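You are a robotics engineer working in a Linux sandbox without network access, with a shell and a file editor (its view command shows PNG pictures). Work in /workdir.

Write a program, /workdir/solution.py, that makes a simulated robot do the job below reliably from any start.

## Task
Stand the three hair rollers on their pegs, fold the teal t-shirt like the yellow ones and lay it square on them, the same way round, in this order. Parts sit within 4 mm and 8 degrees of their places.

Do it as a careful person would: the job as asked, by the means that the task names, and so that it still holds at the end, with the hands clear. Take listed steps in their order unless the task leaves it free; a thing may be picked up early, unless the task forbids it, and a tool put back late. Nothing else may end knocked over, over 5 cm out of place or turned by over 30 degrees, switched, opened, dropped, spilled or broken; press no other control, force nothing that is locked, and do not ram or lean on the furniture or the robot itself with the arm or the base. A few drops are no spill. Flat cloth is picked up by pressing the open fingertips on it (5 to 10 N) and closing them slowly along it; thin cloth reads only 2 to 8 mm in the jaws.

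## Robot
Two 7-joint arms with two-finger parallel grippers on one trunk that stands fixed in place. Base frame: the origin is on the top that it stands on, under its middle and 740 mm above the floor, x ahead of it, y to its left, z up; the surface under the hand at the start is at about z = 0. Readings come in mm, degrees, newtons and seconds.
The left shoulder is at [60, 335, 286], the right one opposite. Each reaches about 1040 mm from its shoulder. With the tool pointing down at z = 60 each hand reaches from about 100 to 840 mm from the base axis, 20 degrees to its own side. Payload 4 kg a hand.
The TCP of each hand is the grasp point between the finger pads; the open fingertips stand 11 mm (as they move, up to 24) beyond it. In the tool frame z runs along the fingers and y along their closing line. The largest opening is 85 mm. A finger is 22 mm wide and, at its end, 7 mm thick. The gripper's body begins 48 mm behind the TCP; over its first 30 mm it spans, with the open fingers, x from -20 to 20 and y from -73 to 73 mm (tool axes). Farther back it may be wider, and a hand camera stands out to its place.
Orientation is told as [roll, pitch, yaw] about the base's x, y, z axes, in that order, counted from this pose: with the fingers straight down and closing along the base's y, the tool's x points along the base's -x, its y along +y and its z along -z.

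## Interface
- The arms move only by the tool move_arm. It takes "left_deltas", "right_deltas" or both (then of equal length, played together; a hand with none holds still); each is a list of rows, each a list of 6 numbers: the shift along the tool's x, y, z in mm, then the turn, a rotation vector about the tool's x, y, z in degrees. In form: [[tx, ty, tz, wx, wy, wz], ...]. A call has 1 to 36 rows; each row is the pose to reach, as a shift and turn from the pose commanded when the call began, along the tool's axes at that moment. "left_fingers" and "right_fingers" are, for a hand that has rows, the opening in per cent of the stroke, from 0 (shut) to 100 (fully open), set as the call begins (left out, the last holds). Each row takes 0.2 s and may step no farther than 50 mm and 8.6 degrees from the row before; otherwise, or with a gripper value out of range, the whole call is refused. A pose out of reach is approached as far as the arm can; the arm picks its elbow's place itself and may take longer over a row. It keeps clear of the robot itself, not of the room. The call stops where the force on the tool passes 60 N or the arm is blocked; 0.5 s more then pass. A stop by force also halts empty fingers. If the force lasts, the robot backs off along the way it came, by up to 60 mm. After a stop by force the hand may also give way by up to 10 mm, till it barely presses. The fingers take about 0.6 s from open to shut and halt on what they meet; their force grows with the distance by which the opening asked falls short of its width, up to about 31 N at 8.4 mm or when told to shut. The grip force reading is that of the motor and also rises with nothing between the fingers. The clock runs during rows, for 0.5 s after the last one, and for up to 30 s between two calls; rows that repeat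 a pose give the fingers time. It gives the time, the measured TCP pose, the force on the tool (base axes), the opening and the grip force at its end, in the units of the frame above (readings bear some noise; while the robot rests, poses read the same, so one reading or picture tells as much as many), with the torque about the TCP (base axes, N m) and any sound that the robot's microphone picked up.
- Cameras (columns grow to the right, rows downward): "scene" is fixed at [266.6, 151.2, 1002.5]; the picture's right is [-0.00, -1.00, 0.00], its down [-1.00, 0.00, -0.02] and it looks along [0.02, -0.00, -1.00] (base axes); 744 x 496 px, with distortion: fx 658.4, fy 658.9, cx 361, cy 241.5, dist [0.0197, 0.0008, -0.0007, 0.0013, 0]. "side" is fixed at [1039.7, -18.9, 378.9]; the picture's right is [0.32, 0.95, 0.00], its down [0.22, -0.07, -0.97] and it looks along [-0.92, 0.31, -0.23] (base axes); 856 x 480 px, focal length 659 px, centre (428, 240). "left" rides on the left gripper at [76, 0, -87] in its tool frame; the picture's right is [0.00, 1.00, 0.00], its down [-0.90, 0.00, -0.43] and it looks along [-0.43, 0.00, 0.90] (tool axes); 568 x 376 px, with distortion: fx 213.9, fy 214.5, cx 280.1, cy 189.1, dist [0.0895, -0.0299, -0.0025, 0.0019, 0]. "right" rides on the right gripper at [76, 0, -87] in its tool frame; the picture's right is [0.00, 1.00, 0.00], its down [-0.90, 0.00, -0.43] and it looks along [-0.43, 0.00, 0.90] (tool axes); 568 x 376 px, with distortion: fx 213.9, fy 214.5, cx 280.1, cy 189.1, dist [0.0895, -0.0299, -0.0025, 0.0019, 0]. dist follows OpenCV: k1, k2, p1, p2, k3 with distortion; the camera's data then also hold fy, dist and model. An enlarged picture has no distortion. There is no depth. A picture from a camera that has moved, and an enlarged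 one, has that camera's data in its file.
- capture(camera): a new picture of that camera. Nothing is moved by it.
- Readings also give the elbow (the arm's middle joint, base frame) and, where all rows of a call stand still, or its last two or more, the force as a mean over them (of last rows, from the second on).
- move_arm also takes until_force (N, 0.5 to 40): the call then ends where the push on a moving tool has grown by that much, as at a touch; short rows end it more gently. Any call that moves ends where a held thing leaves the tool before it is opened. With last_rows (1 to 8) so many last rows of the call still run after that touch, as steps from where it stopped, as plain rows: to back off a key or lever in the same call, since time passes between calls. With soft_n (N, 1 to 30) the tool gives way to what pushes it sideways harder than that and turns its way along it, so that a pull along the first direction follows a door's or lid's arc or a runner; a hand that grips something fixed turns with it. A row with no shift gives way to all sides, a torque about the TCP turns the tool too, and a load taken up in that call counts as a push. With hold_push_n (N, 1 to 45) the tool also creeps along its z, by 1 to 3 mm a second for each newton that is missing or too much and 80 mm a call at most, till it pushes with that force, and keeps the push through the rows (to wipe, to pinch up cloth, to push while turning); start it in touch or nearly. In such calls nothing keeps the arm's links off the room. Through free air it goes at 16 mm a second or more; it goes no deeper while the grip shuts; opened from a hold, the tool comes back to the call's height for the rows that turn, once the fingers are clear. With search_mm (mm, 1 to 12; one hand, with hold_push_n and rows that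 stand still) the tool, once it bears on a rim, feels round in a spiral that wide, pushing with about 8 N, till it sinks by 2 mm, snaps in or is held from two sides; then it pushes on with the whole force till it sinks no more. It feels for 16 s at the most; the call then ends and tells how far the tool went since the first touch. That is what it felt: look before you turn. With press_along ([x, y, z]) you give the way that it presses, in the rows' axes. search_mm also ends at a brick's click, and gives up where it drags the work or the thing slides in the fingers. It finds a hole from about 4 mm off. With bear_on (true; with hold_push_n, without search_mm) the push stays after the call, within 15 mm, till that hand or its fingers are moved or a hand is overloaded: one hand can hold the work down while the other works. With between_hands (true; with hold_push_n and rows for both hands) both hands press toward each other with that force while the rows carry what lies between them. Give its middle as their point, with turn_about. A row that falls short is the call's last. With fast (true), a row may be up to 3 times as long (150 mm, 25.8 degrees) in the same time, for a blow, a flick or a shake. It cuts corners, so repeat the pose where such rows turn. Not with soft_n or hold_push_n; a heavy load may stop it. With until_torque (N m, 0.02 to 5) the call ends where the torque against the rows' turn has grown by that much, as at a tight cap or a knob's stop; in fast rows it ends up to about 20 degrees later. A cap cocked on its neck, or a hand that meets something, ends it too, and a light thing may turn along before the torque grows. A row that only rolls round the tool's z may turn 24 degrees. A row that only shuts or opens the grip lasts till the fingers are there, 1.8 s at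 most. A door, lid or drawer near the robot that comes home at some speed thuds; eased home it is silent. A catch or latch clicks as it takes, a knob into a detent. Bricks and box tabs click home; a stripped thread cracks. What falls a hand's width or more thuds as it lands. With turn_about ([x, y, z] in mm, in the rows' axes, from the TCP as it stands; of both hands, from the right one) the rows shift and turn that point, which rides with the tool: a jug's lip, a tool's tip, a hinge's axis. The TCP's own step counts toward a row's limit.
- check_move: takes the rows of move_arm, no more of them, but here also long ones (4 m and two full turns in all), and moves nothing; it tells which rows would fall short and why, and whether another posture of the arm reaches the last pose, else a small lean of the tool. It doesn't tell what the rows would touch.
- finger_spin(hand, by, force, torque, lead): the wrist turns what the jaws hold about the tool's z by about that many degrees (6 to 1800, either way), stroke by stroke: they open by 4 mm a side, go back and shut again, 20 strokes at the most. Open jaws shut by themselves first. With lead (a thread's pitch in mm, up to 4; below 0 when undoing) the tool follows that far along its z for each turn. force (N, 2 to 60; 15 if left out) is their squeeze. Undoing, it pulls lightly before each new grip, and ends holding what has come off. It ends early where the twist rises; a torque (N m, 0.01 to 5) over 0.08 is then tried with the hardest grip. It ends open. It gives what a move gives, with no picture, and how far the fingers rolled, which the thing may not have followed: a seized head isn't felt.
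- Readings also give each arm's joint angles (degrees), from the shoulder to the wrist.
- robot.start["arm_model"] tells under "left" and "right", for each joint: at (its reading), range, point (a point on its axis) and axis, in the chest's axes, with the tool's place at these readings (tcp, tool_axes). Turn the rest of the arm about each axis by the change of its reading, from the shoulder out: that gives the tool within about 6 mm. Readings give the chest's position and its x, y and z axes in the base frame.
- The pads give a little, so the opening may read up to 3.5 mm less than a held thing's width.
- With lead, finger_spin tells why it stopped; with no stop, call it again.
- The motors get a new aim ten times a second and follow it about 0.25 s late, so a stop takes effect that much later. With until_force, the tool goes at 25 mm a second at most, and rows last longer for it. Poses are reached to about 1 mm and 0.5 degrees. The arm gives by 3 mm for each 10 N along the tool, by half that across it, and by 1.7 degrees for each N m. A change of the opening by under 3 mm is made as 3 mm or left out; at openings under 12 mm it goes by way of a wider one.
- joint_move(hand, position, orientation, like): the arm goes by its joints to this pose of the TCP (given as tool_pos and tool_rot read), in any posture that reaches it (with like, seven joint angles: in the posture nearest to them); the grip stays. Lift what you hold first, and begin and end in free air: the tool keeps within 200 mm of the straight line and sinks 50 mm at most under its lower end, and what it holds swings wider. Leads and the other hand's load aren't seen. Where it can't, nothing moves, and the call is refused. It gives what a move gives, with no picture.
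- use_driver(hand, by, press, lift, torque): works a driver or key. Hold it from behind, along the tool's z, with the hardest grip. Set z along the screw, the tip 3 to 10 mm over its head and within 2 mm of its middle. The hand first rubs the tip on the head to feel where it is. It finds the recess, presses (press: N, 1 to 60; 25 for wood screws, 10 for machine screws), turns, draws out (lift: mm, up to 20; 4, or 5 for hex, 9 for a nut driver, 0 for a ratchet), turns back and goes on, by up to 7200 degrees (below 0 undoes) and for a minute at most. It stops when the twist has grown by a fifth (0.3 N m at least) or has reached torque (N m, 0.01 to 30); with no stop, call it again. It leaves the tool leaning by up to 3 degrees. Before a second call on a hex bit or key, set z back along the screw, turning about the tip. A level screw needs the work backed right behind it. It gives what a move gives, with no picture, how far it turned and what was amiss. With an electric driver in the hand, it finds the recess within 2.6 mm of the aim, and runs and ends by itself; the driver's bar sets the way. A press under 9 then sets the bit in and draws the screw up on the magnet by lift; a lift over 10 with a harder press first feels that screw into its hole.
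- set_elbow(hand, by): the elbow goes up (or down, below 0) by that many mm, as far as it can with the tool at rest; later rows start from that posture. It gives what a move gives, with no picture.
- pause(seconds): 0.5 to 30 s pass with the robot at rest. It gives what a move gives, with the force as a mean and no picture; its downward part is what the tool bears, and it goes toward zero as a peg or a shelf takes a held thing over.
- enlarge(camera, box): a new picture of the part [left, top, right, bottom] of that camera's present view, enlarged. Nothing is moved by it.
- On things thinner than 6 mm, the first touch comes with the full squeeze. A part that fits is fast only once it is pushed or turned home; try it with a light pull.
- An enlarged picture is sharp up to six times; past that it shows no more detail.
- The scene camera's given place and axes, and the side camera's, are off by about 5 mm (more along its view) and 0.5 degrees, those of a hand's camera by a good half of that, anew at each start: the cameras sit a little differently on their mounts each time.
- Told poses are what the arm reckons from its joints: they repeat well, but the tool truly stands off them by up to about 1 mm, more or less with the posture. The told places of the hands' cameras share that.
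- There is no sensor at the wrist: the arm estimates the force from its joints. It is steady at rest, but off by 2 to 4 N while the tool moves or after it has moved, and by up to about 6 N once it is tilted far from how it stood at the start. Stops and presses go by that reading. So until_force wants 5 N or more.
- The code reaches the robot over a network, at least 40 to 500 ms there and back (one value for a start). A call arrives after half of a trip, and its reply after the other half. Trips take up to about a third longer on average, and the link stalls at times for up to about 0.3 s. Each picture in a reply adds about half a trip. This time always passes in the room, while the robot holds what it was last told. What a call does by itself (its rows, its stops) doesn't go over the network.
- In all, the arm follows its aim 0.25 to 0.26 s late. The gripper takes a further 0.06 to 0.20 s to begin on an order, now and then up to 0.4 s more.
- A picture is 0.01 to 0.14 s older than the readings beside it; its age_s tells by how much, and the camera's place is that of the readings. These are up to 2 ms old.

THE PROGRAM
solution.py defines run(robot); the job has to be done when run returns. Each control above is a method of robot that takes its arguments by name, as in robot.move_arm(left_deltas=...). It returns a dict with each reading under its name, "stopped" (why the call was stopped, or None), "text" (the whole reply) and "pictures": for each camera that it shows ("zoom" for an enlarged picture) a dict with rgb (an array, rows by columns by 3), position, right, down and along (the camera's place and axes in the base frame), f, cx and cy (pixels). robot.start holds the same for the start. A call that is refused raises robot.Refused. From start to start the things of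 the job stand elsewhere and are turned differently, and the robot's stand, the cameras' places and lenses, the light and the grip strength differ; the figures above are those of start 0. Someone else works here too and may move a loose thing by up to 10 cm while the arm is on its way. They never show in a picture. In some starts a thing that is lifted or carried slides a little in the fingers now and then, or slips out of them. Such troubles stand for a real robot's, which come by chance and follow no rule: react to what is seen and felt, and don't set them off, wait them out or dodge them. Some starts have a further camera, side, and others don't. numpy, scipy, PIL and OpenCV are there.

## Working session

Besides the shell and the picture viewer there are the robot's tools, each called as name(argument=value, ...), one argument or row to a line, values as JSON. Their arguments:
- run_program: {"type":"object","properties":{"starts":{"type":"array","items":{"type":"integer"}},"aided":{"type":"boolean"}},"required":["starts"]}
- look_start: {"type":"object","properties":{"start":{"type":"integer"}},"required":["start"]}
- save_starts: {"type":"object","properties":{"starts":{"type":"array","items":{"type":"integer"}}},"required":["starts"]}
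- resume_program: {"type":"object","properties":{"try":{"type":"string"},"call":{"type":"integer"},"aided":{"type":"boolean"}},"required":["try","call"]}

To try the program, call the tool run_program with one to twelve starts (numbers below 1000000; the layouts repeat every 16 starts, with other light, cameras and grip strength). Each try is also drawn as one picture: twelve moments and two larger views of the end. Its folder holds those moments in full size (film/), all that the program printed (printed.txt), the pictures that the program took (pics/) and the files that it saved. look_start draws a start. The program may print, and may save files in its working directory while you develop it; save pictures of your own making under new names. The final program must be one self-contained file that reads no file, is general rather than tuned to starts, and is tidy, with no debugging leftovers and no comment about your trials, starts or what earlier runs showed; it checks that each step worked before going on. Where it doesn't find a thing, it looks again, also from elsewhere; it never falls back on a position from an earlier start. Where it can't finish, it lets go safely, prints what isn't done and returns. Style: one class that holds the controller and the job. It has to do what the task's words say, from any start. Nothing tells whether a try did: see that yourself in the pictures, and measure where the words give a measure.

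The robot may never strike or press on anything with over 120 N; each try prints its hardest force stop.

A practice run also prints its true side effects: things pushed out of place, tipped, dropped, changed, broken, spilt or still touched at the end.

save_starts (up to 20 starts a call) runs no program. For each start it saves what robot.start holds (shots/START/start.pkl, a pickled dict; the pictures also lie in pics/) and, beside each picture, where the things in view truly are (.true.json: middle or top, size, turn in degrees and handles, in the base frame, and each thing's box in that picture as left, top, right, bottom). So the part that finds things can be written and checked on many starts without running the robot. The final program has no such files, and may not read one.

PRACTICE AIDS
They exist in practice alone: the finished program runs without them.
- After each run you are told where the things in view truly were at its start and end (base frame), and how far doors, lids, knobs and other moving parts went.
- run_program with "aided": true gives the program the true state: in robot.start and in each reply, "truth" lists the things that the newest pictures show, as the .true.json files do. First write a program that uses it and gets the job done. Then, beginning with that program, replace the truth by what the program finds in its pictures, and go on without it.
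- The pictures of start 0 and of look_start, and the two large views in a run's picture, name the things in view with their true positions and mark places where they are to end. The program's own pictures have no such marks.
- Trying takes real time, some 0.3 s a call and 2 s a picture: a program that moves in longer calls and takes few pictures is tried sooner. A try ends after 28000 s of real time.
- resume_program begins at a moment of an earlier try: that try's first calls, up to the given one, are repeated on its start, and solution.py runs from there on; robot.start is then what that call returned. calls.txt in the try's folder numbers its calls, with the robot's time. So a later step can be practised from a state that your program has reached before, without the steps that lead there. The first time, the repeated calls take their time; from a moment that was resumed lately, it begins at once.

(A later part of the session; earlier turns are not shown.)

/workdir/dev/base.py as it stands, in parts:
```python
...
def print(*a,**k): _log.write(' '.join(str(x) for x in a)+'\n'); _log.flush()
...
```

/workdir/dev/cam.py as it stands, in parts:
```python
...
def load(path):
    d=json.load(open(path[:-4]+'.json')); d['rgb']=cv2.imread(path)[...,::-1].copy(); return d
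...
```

View /tmp/a.png

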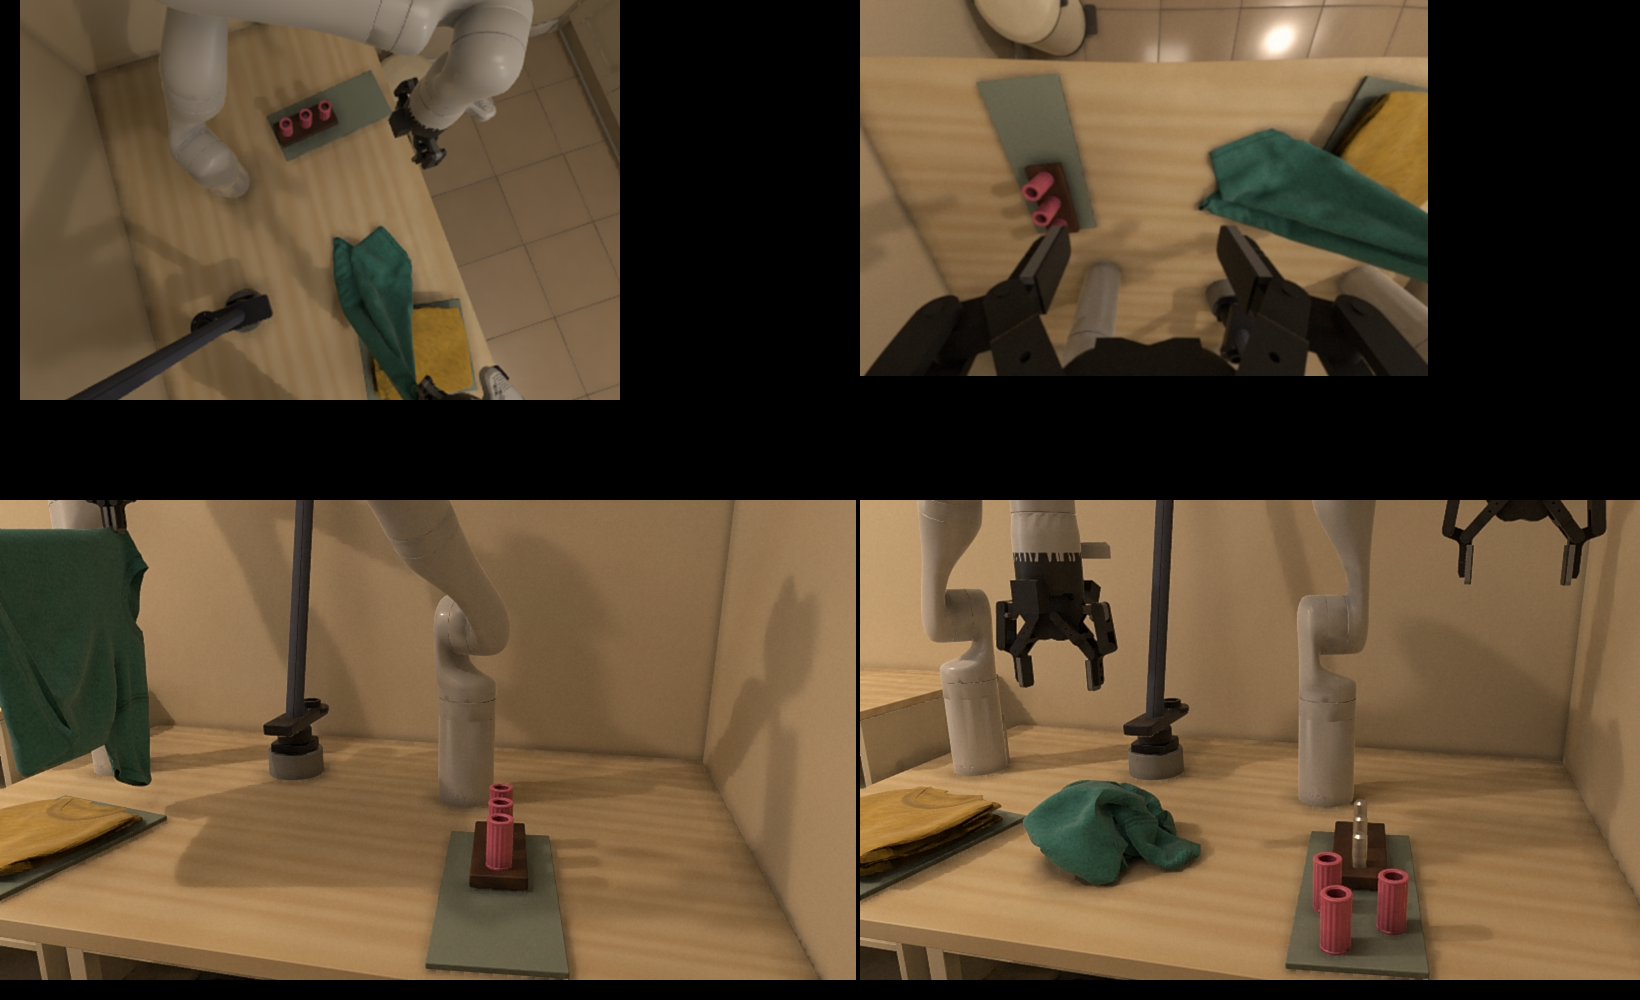

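```bash
cd /workdir; head -24 runs/026_start88/log.txt | cut -c1-420; echo ...; grep -A14 -E "^#7[3] " runs/026_start88/log.txt | cut -c1-480; echo; tail -8 runs/026_start88/log.txt | cut -c1-250; echo ======; head -8 runs/026_start72/log.txt | cut -c1-420; grep -A22 -E "^#7[3] " runs/026_start72/log.txt | cut -c1-480
```

```text
#1 capture scene [[247, 139, 3], [162, 122, 20], [158, 244, 1], [228, 66, 1]] [81, 191, 3] 0.17
#2 move n=13 t=4.0 dt=4.0 real=5 L 430,300,420 F-1,0,1 w85.1 E116,306 J29,8,30,78,-4,95,0 
#3 capture left [[247, 139, 3], [162, 122, 20], [158, 244, 1], [228, 66, 1]] [81, 191, 3] 0.17
#4 move n=21 t=10.2 dt=6.2 real=7 R 328,-162,287 F-0,1,-0 w85.1 E199,-428 J-31,25,-87,104,24,78,65 stopped in row 18 (right hand): the arm was blocked (upper arm on something outside); the commanded pose is no hardest press of base, trunk or arm so far: 69 N
#5 set_ n=0 t=11.7 dt=1.5 real=2 R 327,-162,287 F1,-0,-0 w85.1 E140,-379 J-26,14,-69,104,13,73,79  right hand out of reach, approached as far as the arm can: row 1 hardest press of base, trunk or arm so far: 69 N
#6 capture right [[247, 139, 3], [162, 122, 20], [158, 244, 1], [228, 66, 1]] [81, 191, 3] 0.17
stand [[[188.1, -156.5], False], [[241.4, -152.6], False], [[294.5, -148.7], False]] 1.53
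#7 move n=7 t=14.7 dt=3.0 real=4 R 140,-143,165 F0,-1,1 w85.1 E269,-331 J3,30,-87,131,31,60,118  hardest press of base, trunk or arm so far: 69 N
#8 set_ n=0 t=16.7 dt=2.0 real=2 R 140,-143,165 F-1,-0,1 w85.1 E145,-315 J16,12,-58,131,12,52,146  right hand out of reach, approached as far as the arm can: row 1 hardest press of base, trunk or arm so far: 69 N
#9 capture right [[247, 139, 3], [162, 122, 20], [158, 244, 1], [228, 66, 1]] [81, 191, 3] 0.17
loose [[36.9, -151.4], [83.7, -205.5], [110.7, -133.2]]
#10 move n=9 t=19.1 dt=2.4 real=5 R 109,-238,165 F-2,-0,1 w85.1 E96,-278 J60,9,-0,137,-0,61,78  right hand out of reach, approached as far as the arm can: row 6 (row 6: the arm would meet the robot's body; short by 8.0 mm and 7.0 degrees) hardest press of base, trunk or arm so far: 69 N
#11 capture right [[247, 139, 3], [162, 122, 20], [158, 244, 1], [228, 66, 1]] [81, 191, 3] 0.17
camera [-4.1, -0.5, 0.0]
#12 move n=7 t=21.7 dt=2.6 real=3 R 133,-148,165 F-1,-0,1 w85.1 E161,-319 J11,15,-66,131,15,53,142  hardest press of base, trunk or arm so far: 69 N
#13 set_ n=0 t=22.9 dt=1.2 real=2 R 133,-148,165 F-0,0,0 w85.1 E136,-313 J18,11,-56,132,10,52,148  right hand out of reach, approached as far as the arm can: row 1 hardest press of base, trunk or arm so far: 69 N
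#14 capture right [[247, 139, 3], [162, 122, 20], [158, 244, 1], [228, 66, 1]] [81, 191, 3] 0.17
loose [[40.2, -148.9], [86.7, -202.7], [113.9, -130.9]]
#15 move n=6 t=25.3 dt=2.4 real=3 R 87,-203,100 F-1,-1,2 w50.3 E297,-307 J7,35,-39,139,-1,42,143  hardest press of base, trunk or arm so far: 69 N
#16 move n=4 t=26.7 dt=1.4 real=2 R 86,-203,52 F-1,-1,1 w50.3 E348,-275 J12,45,-33,141,4,32,141  hardest press of base, trunk or arm so far: 69 N
#17 move n=4 t=28.6 dt=1.9 real=3 R 86,-203,52 F-2,-1,1 w29.2 E348,-275 J12,45,-33,141,4,31,141  hardest press of base, trunk or arm so far: 69 N
#18 move n=3 t=29.8 dt=1.2 real=3 R 86,-203,162 F-3,-1,0 w29.2 E220,-337 J0,23,-45,136,-7,58,147  hardest press of base, trunk or arm so far: 69 N
#19 move n=7 t=31.8 dt=2.0 real=4 R 257,-126,176 F-1,-0,-0 w29.2 E144,-329 J6,12,-46,125,12,47,145  hardest press of base, trunk or arm so far: 69 N
#20 capture right [[247, 139, 3], [162, 122, 20], [158, 244, 1], [228, 66, 1]] [81, 191, 3] 0.17
...
#73 move n=9 t=128.7 dt=2.5 real=9 R 248,91,48 F1,-0,1 w37.7 E213,-101 J57,41,-13,102,14,38,73  hardest press of base, trunk or arm so far: 69 N
#74 move n=2 t=129.7 dt=1.0 real=25 R 249,92,27 F0,-1,12 w39.2 E218,-90 J58,43,-12,103,15,34,72  hardest press of base, trunk or arm so far: 69 N
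#75 move n=3 t=130.9 dt=1.2 real=31 R 249,93,29 F-0,2,9 w7.0 E217,-91 J58,43,-12,103,15,34,72  hardest press of base, trunk or arm so far: 69 N
#76 move n=11 t=134.0 dt=3.1 real=83 L 450,490,399 F0,0,-1 w85.1 E137,481 J-60,25,-62,71,21,96,3 R 410,248,667 F2,-0,-1 w6.3 E137,-205 J60,20,4,39,-2,64,1  hardest press of base, trunk or arm so far: 69 N
#77 move n=7 t=136.8 dt=2.8 real=52 R 410,248,669 F0,-0,-1 w6.3 E133,-209 J61,20,5,41,-3,62,2  hardest press of base, trunk or arm so far: 69 N
#78 move n=16 t=141.4 dt=4.6 real=84 L 440,230,340 F-0,-1,1 w85.1 E183,411 J-30,21,-63,86,19,84,-33 R 452,-221,309 F0,0,1 w4.8 E152,-282 J31,14,20,91,-5,76,6  hardest press of base, trunk or arm so far: 69 N
#79 capture left [[416, -199, 50], [424, -126, 3], [453, -89, 3], [408, -203, 231]] [509, -184, 66] 0.13
view 3 
#80 move n=5 t=143.5 dt=2.1 real=30 L 508,-119,140 F-2,1,-1 w37.7 E397,173 J26,63,-56,53,48,83,-7  left hand out of reach, approached as far as the arm can: row 4 (row 4: the arm would meet the other arm; short by 12.0 mm and 2.0 degrees) hardest press of base, trunk or arm so far: 69 N
LOST the hands did not get to the shirt
#81 move n=3 t=145.8 dt=2.3 real=35 L 508,-119,140 F-0,0,-0 w84.7 E397,174 J26,62,-56,54,48,83,-7 R 452,-222,308 F0,0,1 w4.8 E152,-282 J31,14,20,91,-5,76,5  hardest press of base, trunk or arm so far: 69 N
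#82 move n=19 t=147.9 dt=2.1 real=33 L 509,-118,301 F0,-1,3 w85.1 E357,179 J28,53,-61,41,47,96,-27 stopped in row 6 (right hand): the force on the tool passed its limit at 60 N (the readings are from after the hardest press of base, trunk or arm so far: 69 N stops so far: 2, the hardest at 60 N
#83 move n=24 t=149.4 dt=1.5 real=23 R 452,-198,332 F-1,-5,-4 w4.8 E145,-282 J33,13,20,88,-6,79,-4  right hand out of reach, approached as far as the arm can: row 4 (row 4: the arm would meet the other arm; short by 43.0 mm and 1.0 degrees) hardest press of base, trunk or arm so far: 69 N stops so far: 2, the hardest at 60 N
#84 move n=4 t=151.7 dt=2.3 real=42 R 450,-197,426 F1,-1,-0 w84.7 E140,-286 J32,12,20,71,-5,95,-4  hardest press of base, trunk or arm so far: 69 N stops so far: 2, the hardest at 60 N
#85 move n=2 t=153.1 dt=1.4 real=6 L 509,-118,296 F1,1,-1 w84.7 E368,170 J29,56,-67,38,54,101,-28 R 451,-198,427 F2,0,1 w84.7 E150,-279 J33,14,20,69,-4,98,-5  hardest press of base, trunk or arm so far: 69 N stops so far: 2, the hardest at 60 N

#178 move n=5 t=304.0 dt=2.0 real=3 L 412,45,287 F-1,0,0 w84.7 E199,257 J30,22,-14,83,6,76,-127 R 362,-299,382 F1,-1,0 w85.1 E103,-328 J10,6,4,87,0,97,-5  hardest press of base, trunk or arm so far: 69 N stops so far: 2, the hardest at 60 N
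#179 capture left [[421, -169, 6], [428, -135, 3], [461, -105, 1], [391, -193, 14]] [514, -156, 9] 0.14
#180 move n=6 t=308.4 dt=4.4 real=6 L 454,489,401 F-1,-1,-1 w84.7 E144,450 J-52,21,-48,70,16,95,8  hardest press of base, trunk or arm so far: 69 N stops so far: 2, the hardest at 60 N
#181 move n=5 t=310.2 dt=1.8 real=4 R 490,-338,52 F-0,-1,0 w38.5 E315,-297 J8,37,14,109,-14,35,-37  hardest press of base, trunk or arm so far: 69 N stops so far: 2, the hardest at 60 N
#182 move n=2 t=311.2 dt=1.0 real=2 R 490,-338,26 F0,0,1 w38.5 E332,-299 J8,40,13,110,-15,31,-36  hardest press of base, trunk or arm so far: 69 N stops so far: 2, the hardest at 60 N
#183 move n=3 t=312.5 dt=1.3 real=2 R 491,-338,30 F-1,-0,0 w0.0 E330,-298 J8,40,13,110,-15,32,-36  hardest press of base, trunk or arm so far: 69 N stops so far: 2, the hardest at 60 N
#184 move n=4 t=314.7 dt=2.2 real=3 R 490,-337,102 F1,1,-0 w60.3 E279,-296 J10,32,16,107,-12,42,-39  hardest press of base, trunk or arm so far: 69 N stops so far: 2, the hardest at 60 N
FAILED the teal shirt is not folded on the pile
======
#1 capture scene [[247, 139, 3], [162, 122, 20], [158, 244, 1], [228, 66, 1]] [81, 191, 3] 0.17
#2 join n=0 t=7.7 dt=7.7 real=10 L 450,490,400 F0,-0,0 w85.3 E145,417 J-43,17,-30,71,8,94,15 
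#3 move n=21 t=12.7 dt=5.0 real=7 R 333,-200,297 F2,1,-0 w85.3 E172,-434 J-39,22,-86,103,22,80,45 stopped in row 17 (right hand): the arm was blocked (upper arm on something outside); the commanded pose is no hardest press of base, trunk or arm so far: 51 N
#4 set_ n=0 t=14.9 dt=2.2 real=3 R 333,-200,296 F1,0,1 w85.3 E109,-362 J-25,9,-57,104,8,76,64  right hand out of reach, approached as far as the arm can: row 1 hardest press of base, trunk or arm so far: 51 N
#5 capture right [[247, 139, 3], [162, 122, 20], [158, 244, 1], [228, 66, 1]] [81, 191, 3] 0.17
stand [[[187.1, -156.8], False], [[240.0, -153.8], False], [[293.0, -150.9], False]] 2.03
#6 move n=9 t=18.9 dt=4.0 real=4 R 168,-72,166 F2,0,-1 w85.3 E251,-315 J8,28,-78,126,35,53,118  hardest press of base, trunk or arm so far: 51 N
#7 set_ n=0 t=21.1 dt=2.2 real=3 R 168,-72,166 F1,1,-0 w85.3 E143,-295 J27,13,-45,127,12,45,144  right hand out of reach, approached as far as the arm can: row 1 hardest press of base, trunk or arm so far: 51 N
#73 move n=11 t=134.9 dt=3.4 real=91 L 450,490,400 F-3,-1,0 w85.3 E223,276 J-166,-23,-117,71,-21,98,44 R 410,252,669 F1,1,-1 w7.1 E137,-200 J61,21,6,38,-4,65,2  hardest press of base, trunk or arm so far: 51 N
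#74 move n=7 t=137.9 dt=3.0 real=55 R 409,252,669 F1,0,-1 w7.1 E133,-201 J62,20,8,39,-6,64,2  hardest press of base, trunk or arm so far: 51 N
#75 move n=16 t=142.0 dt=4.1 real=82 L 440,229,340 F-1,0,0 w85.3 E129,196 J-123,-20,-116,86,-18,85,7 R 453,-220,310 F2,0,-2 w7.1 E153,-279 J32,14,21,90,-5,77,6  hardest press of base, trunk or arm so far: 51 N
#76 capture left [[403, -208, 49], [464, -114, 2], [502, -99, 7], [404, -209, 224]] [494, -148, 97] 0.11
view 3 
#77 move n=5 t=144.3 dt=2.3 real=32 L 508,-102,145 F-0,2,0 w38.4 E237,35 J-124,-54,-144,57,-29,77,29  left hand out of reach, approached as far as the arm can: row 4 (row 4: the arm would meet the other arm; short by 23.0 mm and 3.0 degrees) hardest press of base, trunk or arm so far: 51 N
LOST the hands did not get to the shirt
#78 move n=3 t=146.1 dt=1.8 real=31 L 508,-102,144 F-1,1,0 w85.3 E236,35 J-124,-54,-144,57,-29,77,29 R 453,-219,310 F2,0,-1 w7.1 E153,-279 J32,14,21,90,-5,77,6  hardest press of base, trunk or arm so far: 51 N
#79 move n=18 t=151.3 dt=5.2 real=76 L 448,491,396 F-0,-2,-0 w85.3 E218,282 J-168,-22,-120,72,-20,97,44  hardest press of base, trunk or arm so far: 51 N
#80 move n=24 t=156.9 dt=5.6 real=110 R 400,165,109 F2,-1,1 w6.9 E211,-45 J63,50,16,68,-14,64,-46  hardest press of base, trunk or arm so far: 51 N
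#81 move n=4 t=159.3 dt=2.4 real=31 R 400,165,202 F2,0,-1 w85.3 E201,-68 J63,45,17,60,-12,77,-48  hardest press of base, trunk or arm so far: 51 N
#82 move n=2 t=161.3 dt=2.0 real=11 L 448,491,395 F-0,-1,-0 w85.3 E218,281 J-168,-22,-120,72,-20,97,44 R 400,165,249 F2,0,1 w85.3 E200,-75 J62,44,17,53,-11,85,-49  hardest press of base, trunk or arm so far: 51 N
#83 join n=0 t=167.8 dt=6.5 real=9 L 450,490,400 F-3,-1,0 w85.3 E144,418 J-43,17,-30,71,8,94,14  hardest press of base, trunk or arm so far: 51 N
#84 move n=7 t=171.0 dt=3.2 real=5 L 385,244,398 F-0,0,1 w85.3 E102,314 J28,6,15,84,-1,95,-96 R 361,-299,380 F2,1,2 w85.3 E100,-311 J34,6,32,89,-2,96,-2  hardest press of base, trunk or arm so far: 51 N
#85 capture left [[382, 151, 2], [460, 93, 2], [486, 98, 1], [361, 192, 1]] [501, 140, 33] 0.19
#86 move n=5 t=173.6 dt=2.6 real=4 L 410,45,287 F-2,1,-0 w85.3 E173,231 J43,21,6,84,-2,75,-120 R 361,-299,380 F2,1,2 w85.3 E100,-311 J34,6,32,89,-2,96,-2  hardest press of base, trunk or arm so far: 51 N
#87 capture left [[382, 151, 2], [460, 93, 2], [486, 98, 1], [361, 192, 1]] [501, 140, 33] 0.19
#88 move n=6 t=177.5 dt=3.9 real=5 L 450,490,400 F-0,-1,-0 w85.3 E138,487 J-61,25,-64,71,23,97,2  hardest press of base, trunk or arm so far: 51 N
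#89 move n=7 t=180.0 dt=2.5 real=10 R 350,190,50 F3,-0,0 w38.4 E188,-16 J69,54,16,72,-15,56,-68  hardest press of base, trunk or arm so far: 51 N
#90 move n=2 t=181.2 dt=1.2 real=18 R 350,190,27 F1,-0,7 w39.2 E192,-10 J68,55,15,73,-16,53,-68  hardest press of base, trunk or arm so far: 51 N
#91 move n=3 t=183.2 dt=2.0 real=39 R 350,190,29 F2,0,5 w4.8 E193,-10 J68,55,15,72,-16,54,-68  hardest press of base, trunk or arm so far: 51 N
#92 move n=10 t=186.1 dt=2.9 real=64 L 450,490,400 F-0,-1,-0 w85.3 E138,486 J-61,25,-64,71,23,97,2 R 410,251,671 F1,0,-1 w3.6 E139,-206 J60,20,2,39,-1,63,1  hardest press of base, trunk or arm so far: 51 N
#93 move n=7 t=189.2 dt=3.1 real=47 R 410,252,669 F2,-1,-1 w3.6 E140,-207 J59,20,0,40,-0,63,0  hardest press of base, trunk or arm so far: 51 N
```

View /workdir/runs/026_start88/film.png

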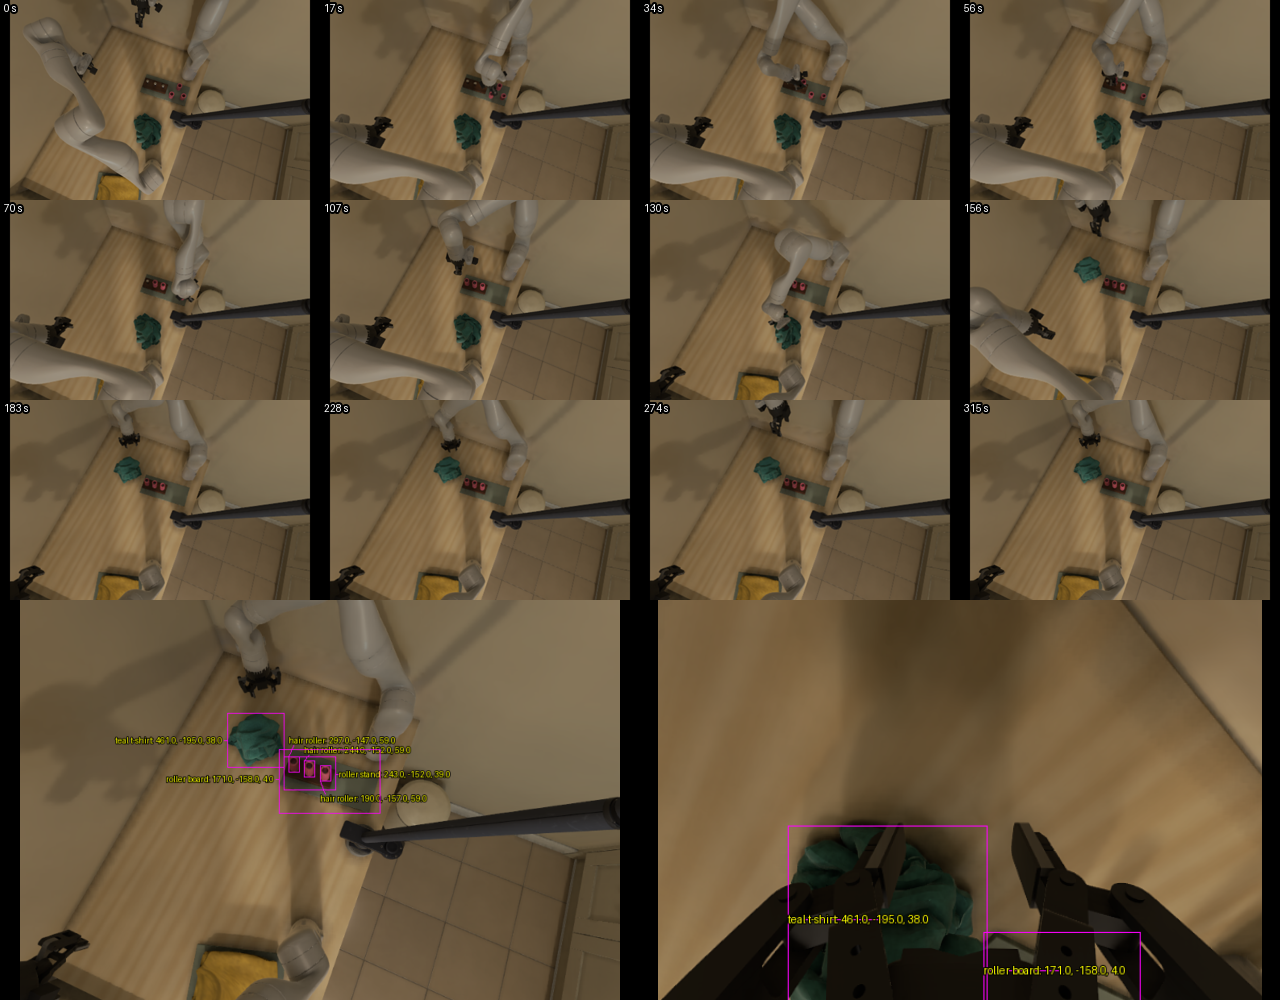

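```bash
cd /workdir; cat dev/sheet.py; python3 dev/sheet.py 026 3,4,5,6,7,8,9,10,11,12 55,57,52,62 0.42 10; python3 - <<'E'
import pickle
for s in (8,): 
    d=pickle.load(open(f'/workdir/shots/{s}/start.pkl','rb'))
    for h in ('left','right'): print(h,d[h+'_tool_pos'],d[h+'_tool_rot'],d[h+'_joint angles'],d[h+'_elbow'])
    for j in range(7): print(d['arm_model']['right']['range'][j],end=' ')
print()
for s in range(16): 
    d=pickle.load(open(f'/workdir/shots/{s}/start.pkl','rb'))
    print(s,*[(d[h+'_tool_pos'],d[h+'_joint angles']) for h in ('left','right')])
E
```

```text
import sys,glob,cv2,numpy as np,os
# sheet.py RUN views(comma or 'all' or negative) [starts] [scale] [cols]
run=sys.argv[1]; views=sys.argv[2]; starts=sys.argv[3].split(',') if len(sys.argv)>3 and sys.argv[3]!='-' else None
sc=float(sys.argv[4]) if len(sys.argv)>4 else 0.8; cols=int(sys.argv[5]) if len(sys.argv)>5 else 4
ims=[]
for d in sorted(glob.glob(f'/workdir/runs/{run}_*start*'),key=lambda d:int(''.join(c for c in d.split('start')[1].split('_')[0] if c.isdigit()))):
    s=d.split('start')[1].split('_')[0]
    if starts and s not in starts: continue
    fs=sorted(glob.glob(d+'/v[0-9]*.png'))
    if views!='all':
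        sel=[]
        for v in views.split(','):
            if ':' in v: a,b=v.split(':'); sel+=fs[int(a)-1 if int(a)>0 else int(a):int(b) if b else None]
            else:
                i=int(v)-1 if int(v)>0 else int(v); sel.append(fs[i] if -len(fs)<=i<len(fs) else None)
        fs=sel
    for f in fs:
        im=cv2.imread(f) if f else np.zeros((460,660,3),np.uint8)
        if im.shape[:2]==(460,660): im=im[100:410,150:600] if int(s)%16!=8 else im[40:350,40:490]
        else: im=cv2.resize(im,(450,310))
        im=np.clip(im*(130/max(np.percentile(im[...,1],85),40)),0,255).astype(np.uint8)
        im=cv2.resize(im,None,fx=sc,fy=sc,interpolation=cv2.INTER_AREA if sc<1 else cv2.INTER_CUBIC)
        cv2.putText(im,f's{s} {os.path.basename(f)[:-4] if f else ""}',(3,14),0,0.5,(255,255,255),1); ims.append(im)
while len(ims)%cols: ims.append(ims[0]*0)
cv2.imwrite('/tmp/a.png',np.vstack([np.hstack(ims[i:i+cols]) for i in range(0,len(ims),cols)]))
left [460.2, 0.5, 377.1] [0.1, 0.0, 0.1] [36.1, 29.6, -6.8, 54.3, 3.4, 96.3, 138.4] [231.0, 211.9, 651.9]
right [286.1, -360.0, 369.6] [0.0, 0.0, 0.0] [-80.2, -20.5, -46.2, 104.0, -14.7, 90.4, -144.2] [27.0, -181.9, 678.0]
[-175.0, 175.0] [-126.0, 126.0] [-175.0, 175.0] [2.0, 145.0] [-175.0, 175.0] [-117.0, 117.0] [-175.0, 175.0] 
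0 ([463.0, 489.6, 282.3], [3.6, 20.2, 35.7, 89.6, -12.0, 74.2, -146.3]) ([374.7, 33.0, 357.9], [49.1, 23.3, 0.4, 67.6, -0.2, 89.1, 131.2])
1 ([391.2, 544.6, 302.4], [-10.4, 13.0, 28.8, 93.8, -6.4, 74.7, -139.8]) ([374.9, 31.6, 362.5], [49.9, 23.0, 1.8, 67.1, -0.7, 89.8, 131.9])
2 ([480.7, 565.3, 315.4], [-8.5, 25.7, 34.0, 75.2, -14.2, 83.3, -138.5]) ([371.6, 56.3, 292.2], [52.2, 26.4, 2.2, 74.7, -1.1, 78.8, 129.9])
3 ([399.4, 483.4, 344.6], [6.5, 9.0, 37.1, 91.3, -5.4, 81.6, -149.0]) ([374.5, 40.1, 350.1], [52.6, 24.0, 5.2, 68.0, -2.2, 88.1, 132.2])
4 ([376.5, 501.4, 343.8], [-7.8, 6.6, 23.9, 93.1, -2.7, 80.8, -148.0]) ([369.0, 71.9, 348.2], [55.8, 27.1, 6.3, 63.4, -2.9, 89.6, 129.9])
5 ([397.3, 484.7, 353.2], [5.5, 8.5, 36.3, 90.1, -5.2, 83.0, -148.9]) ([374.8, 36.9, 307.7], [49.7, 24.3, 0.7, 75.3, -0.3, 80.4, 130.9])
6 ([352.5, 463.5, 357.8], [-12.7, 1.0, 12.4, 96.3, -0.2, 82.8, -154.8]) ([371.2, 62.6, 344.7], [52.2, 26.2, 1.5, 65.5, -0.8, 88.2, 129.2])
7 ([486.2, 537.2, 322.7], [2.7, 26.7, 47.5, 76.1, -19.5, 85.5, -136.8]) ([372.4, 53.0, 282.0], [52.0, 26.5, 2.3, 76.5, -1.2, 77.0, 130.3])
8 ([460.2, 0.5, 377.1], [36.1, 29.6, -6.8, 54.3, 3.4, 96.3, 138.4]) ([286.1, -360.0, 369.6], [-80.2, -20.5, -46.2, 104.0, -14.7, 90.4, -144.2])
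9 ([448.3, 524.3, 335.6], [-0.6, 18.6, 37.3, 81.9, -11.2, 83.3, -142.2]) ([374.9, 31.1, 331.5], [49.1, 23.3, 0.5, 72.4, -0.2, 84.4, 131.4])
10 ([351.2, 462.9, 365.2], [-16.6, 0.7, 8.3, 95.1, -0.1, 84.2, -154.9]) ([373.5, 44.8, 288.3], [50.3, 25.5, 0.6, 76.9, -0.3, 77.5, 130.2])
11 ([388.2, 515.4, 333.3], [-9.0, 9.3, 24.9, 92.1, -4.0, 79.5, -145.7]) ([373.6, 45.5, 333.7], [52.5, 24.6, 4.2, 70.0, -1.8, 85.4, 131.5])
12 ([412.7, 599.4, 275.4], [-26.4, 20.2, 15.8, 88.2, -5.7, 72.4, -137.0]) ([372.4, 52.3, 311.3], [50.7, 25.7, 0.2, 72.5, -0.1, 81.8, 129.6])
13 ([443.6, 560.8, 302.1], [-8.7, 21.0, 32.7, 84.2, -11.3, 78.2, -137.9]) ([374.6, 31.6, 327.4], [50.3, 23.4, 2.5, 72.9, -1.0, 83.8, 131.9])
14 ([521.9, 546.1, 268.5], [-1.2, 32.6, 42.0, 75.9, -21.5, 79.4, -137.4]) ([376.4, 1.6, 337.1], [48.4, 20.1, 3.5, 76.1, -1.2, 83.7, 134.8])
15 ([435.7, 618.8, 295.8], [-21.7, 24.0, 24.7, 79.7, -10.0, 78.4, -133.4]) ([373.8, 48.0, 340.4], [50.5, 24.8, 0.5, 68.5, -0.3, 86.6, 130.0])
```

View /tmp/a.png

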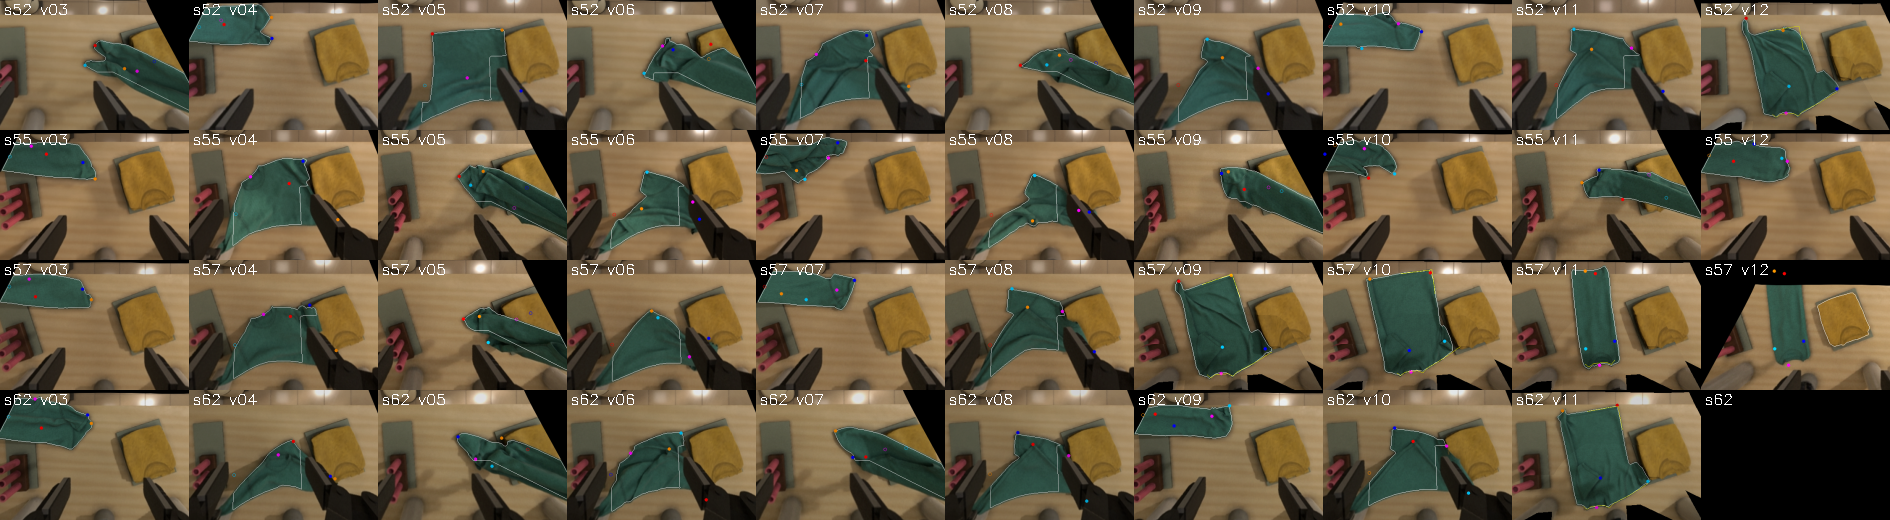

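```bash
cd /workdir; for r in 022 023 025 026; do python3 dev/brief.py $r 2>/dev/null | grep -oE "[0-9]+\|l=[a-z0-9]+\([0-9]+\)r=[a-z0-9]+\([0-9]+\)\|v[0-9]+ tr [0-9./]+" ; done | sed -E 's/\|v[0-9]+ tr / /' | sort -t' ' -k2 -n | awk '{printf "%s %s;  ", $1,$2; if (NR%3==0) print ""}'; echo; python3 dev/brief.py 025 | cut -c1-420
```

```text
560|l=hem1(27)r=slv1(27) 1.9/11.8;  560|l=hem2(34)r=slv2(28) 2.1/11.0;  560|l=hem1(40)r=slv1(22) 2.3/10.6;  
560|l=hem1(36)r=slv1(19) 2.5/11.2;  560|l=hem1(33)r=slv1(30) 2.6/11.0;  560|l=hem1(35)r=slv1(29) 2.7/10.9;  
560|l=hem1(29)r=slv1(29) 2.9/11.2;  560|l=hem1(31)r=slv1(31) 3.1/11.8;  560|l=hem1(26)r=slv1(31) 3.2/11.2;  
546|l=hem1(29)r=slv1(14) 3.8/11.7;  557|l=hem1(32)r=slv1(24) 4.1/11.1;  560|l=hem1(25)r=slv1(29) 4.2/11.1;  
560|l=hem1(28)r=slv1(30) 4.2/10.4;  560|l=hem1(31)r=slv1(24) 4.3/11.2;  560|l=hem1(33)r=slv1(26) 4.3/10.8;  
560|l=hem1(36)r=slv1(22) 4.5/10.1;  560|l=hem1(21)r=slv1(25) 4.6/11.5;  560|l=hem2(26)r=slv2(30) 4.6/11.0;  
560|l=hem2(29)r=slv2(36) 4.8/11.4;  553|l=hem2(30)r=slv2(44) 5.8/11.2;  560|l=hem1(32)r=slv1(20) 5.8/11.8;  
560|l=hem1(19)r=slv1(63) 6.1/11.8;  539|l=hem1(26)r=slv1(109) 6.2/10.6;  560|l=hem1(28)r=slv1(30) 6.4/11.8;  
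551|l=hem2(22)r=neck(135) 6.7/10.4;  539|l=hem2(31)r=slv2(122) 6.9/11.8;  560|l=hem1(32)r=slv1(81) 6.9/12.1;  
547|l=hem1(21)r=neck(114) 7.3/12.1;  537|l=slv2(25)r=hem2(47) 7.4/7.5;  508|l=hem1(25)r=slv1(119) 8.0/10.4;  
544|l=slv2(25)r=hem2(44) 8.2/5.4;  553|l=hem1(22)r=slv1(129) 8.7/7.5;  560|l=slv2(31)r=hem2(15) 9.4/2.8;  
542|l=slv1(17)r=hem1(26) 9.5/3.7;  550|l=slv2(21)r=hem2(38) 9.5/5.9;  560|l=slv2(17)r=hem2(32) 9.5/3.4;  
560|l=slv2(20)r=hem2(40) 9.6/5.6;  522|l=slv2(30)r=slv1(31) 9.7/4.9;  530|l=hem2(38)r=slv2(108) 10.0/9.2;  
560|l=slv1(35)r=hem1(26) 10.1/5.4;  532|l=neck(76)r=hem1(28) 10.4/6.1;  550|l=slv2(30)r=hem2(81) 10.4/4.7;  
541|l=neck(39)r=hem1(32) 10.7/6.0;  524|l=neck(50)r=hem1(27) 10.8/6.3;  560|l=slv2(31)r=hem2(36) 10.8/5.7;  
560|l=slv2(31)r=hem2(41) 10.8/2.9;  516|l=slv2(19)r=hem2(19) 11.0/5.4;  560|l=slv2(72)r=hem2(26) 11.0/6.2;  
560|l=slv2(35)r=hem2(27) 11.6/2.8;  522|l=neck(21)r=hem1(34) 12.0/6.7;  
s32(L0) ROLLERS 116|reset|v2 11.4/14.0/391|560|l=hem1(33)r=slv1(26)|v5 tr 4.3/10.8|422|v6 2.6/5.9/367|0.4B-3|349|v7 3.2/5.2/427|5.0F3|362|v8 2.5/4.5/434|0.2B-1|400|v9 2.4/1.6/438|5.8F-6|422|4.3F-4|v10 STRIP w172 l464 cr12 off6 fr4.3|final [[-97.4, -117.0], [120.3, 113.0]] 4.53|END t=379
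s33(L1) ROLLERS 77|v2 11.1/14.0/391|560|l=hem1(36)r=slv1(19)|v5 tr 2.5/11.2|422|v6 2.2/2.1/440|1.2B-6|405|v7 2.5/1.4/454|5.5F-3|435|4.2F-6|v8 STRIP w178 l470 cr8 off0 fr4.2|final [[-108.9, -122.1], [106.0, 109.4]] 5.23|END t=273
s34(L2) ROLLERS 70|v2 11.2/14.0/391|560|l=hem1(40)r=slv1(22)|v5 tr 2.3/10.6|397|v6 2.7/2.5/435|0.3B-7|401|v7 3.5/2.2/445|5.8F-7|428|5.0F-3|v8 STRIP w182 l459 cr5 off3 fr5.0|final [[-101.1, -117.5], [115.7, 112.8]] 4.67|END t=251
s35(L3) ROLLERS 74|v2 12.3/12.6/340|516|l=slv2(19)r=hem2(19)|v5 tr 11.0/5.4|542|l=slv1(17)r=hem1(26)|v7 tr 9.5/3.7|493|l=hem2(94)r=slv2(25)|560|l=hem2(34)r=slv2(28)|v11 tr 2.1/11.0|422|v12 2.2/1.2/446|5.1F-8|425|reset|4.1F-1|v13 STRIP w179 l463 cr10 off15 fr4.1|FAILED dev limit t=376
s36(L4) ROLLERS 84|v3 11.3/14.0/391|560|l=hem1(28)r=slv1(30)|v6 tr 4.2/10.4|422|v7 3.7/1.8/431|0.6B-4|412|v8 3.3/1.5/443|5.8F-22|420|3.2F-8|v9 STRIP w182 l455 cr10 off18 fr3.2|371|v10 2.8/1.3/444|1.4B5|413|v11 2.6/1.4/440|5.0F-15|418|3.7F-20|v12 STRIP w180 l459 cr7 off6 fr3.7|FAILED dev limit t=386
s37(L5) ROLLERS 70|v2 12.3/12.7/340|560|l=hem1(33)r=slv1(30)|v5 tr 2.6/11.0|422|v6 2.7/1.3/455|1.8B-4|428|v7 2.6/1.7/451|5.4F-15|432|4.6F-1|v8 STRIP w190 l471 cr8 off12 fr4.6|final [[-109.1, -118.8], [102.2, 111.8]] 3.92|END t=257
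s38(L6) ROLLERS 80|reset|v2 11.4/14.0/394|560|l=hem1(28)r=slv1(30)|v5 tr 6.4/11.8|551|l=hem2(22)r=neck(135)|v7 tr 6.7/10.4|522|l=neck(21)r=hem1(34)|v9 tr 12.0/6.7|560|l=hem2(26)r=slv2(30)|v11 tr 4.6/11.0|422|v12 2.5/1.5/437|5.4F-11|419|4.1F-3|v13 STRIP w178 l462 cr8 off15 fr4.1|final [[-103.5, -118.0], [112.9, 112.6]] 5.26|END t=396
s39(L7) ROLLERS 72|reset|v2 14.0/14.0/440|550|l=slv2(21)r=hem2(38)|v5 tr 9.5/5.9|560|l=hem1(32)r=slv1(81)|v7 tr 6.9/12.1|530|l=hem2(38)r=slv2(108)|v9 tr 10.0/9.2|524|l=neck(50)r=hem1(27)|v11 tr 10.8/6.3|STOP#161|LOST the shirt slipped out t=293|560|l=slv2(72)r=hem2(26)|v14 tr 11.0/6.2|532|l=neck(76)r=hem1(28)|v16 tr 10.4/6.1|FAILED dev limit t=375
s41(L9) ROLLERS 73|reset|v2 14.0/14.0/440|544|l=slv2(25)r=hem2(44)|v5 tr 8.2/5.4|553|l=hem1(22)r=slv1(129)|v7 tr 8.7/7.5|539|l=hem2(31)r=slv2(122)|v9 tr 6.9/11.8|539|l=hem1(26)r=slv1(109)|v11 tr 6.2/10.6|498|l=neck(37)r=hem2(70)|508|l=neck(16)r=hem1(19)|FAILED dev limit t=374
s45(L13) ROLLERS 66|v3 14.0/14.0/440|560|l=slv2(35)r=hem2(27)|v6 tr 11.6/2.8|560|l=hem1(31)r=slv1(24)|v8 tr 4.3/11.2|422|v9 3.2/1.5/434|2.2B-1|409|reset|v10 2.6/1.5/451|5.3F-3|434|4.1F-0|v11 STRIP w181 l459 cr8 off3 fr4.1|final [[-97.6, -122.2], [96.2, 113.4]] 5.29|END t=290
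s47(L15) reset|ROLLERS 98|v2 12.3/12.5/339|560|l=hem1(31)r=slv1(31)|v5 tr 3.1/11.8|422|v6 2.7/1.2/447|0.9B-0|421|v7 2.8/1.7/449|5.4F-12|426|4.4F-4|v8 STRIP w178 l465 cr8 off12 fr4.4|final [[-96.6, -114.9], [104.7, 111.8]] 5.37|END t=316
s56(L8) reset|REACH#35|REACH#37|REACH#38|REACH#55|REACH#57|REACH#59|REACH#64|REACH#68|REACH#70|REACH#72|REACH#77|REACH#79|REACH#81|REACH#86|REACH#88|REACH#90|REACH#95|REACH#97|REACH#99|REACH#104|REACH#106|REACH#108|REACH#113|REACH#115|REACH#117|REACH#122|FAILED not all hair rollers are on their pegs t=142
```

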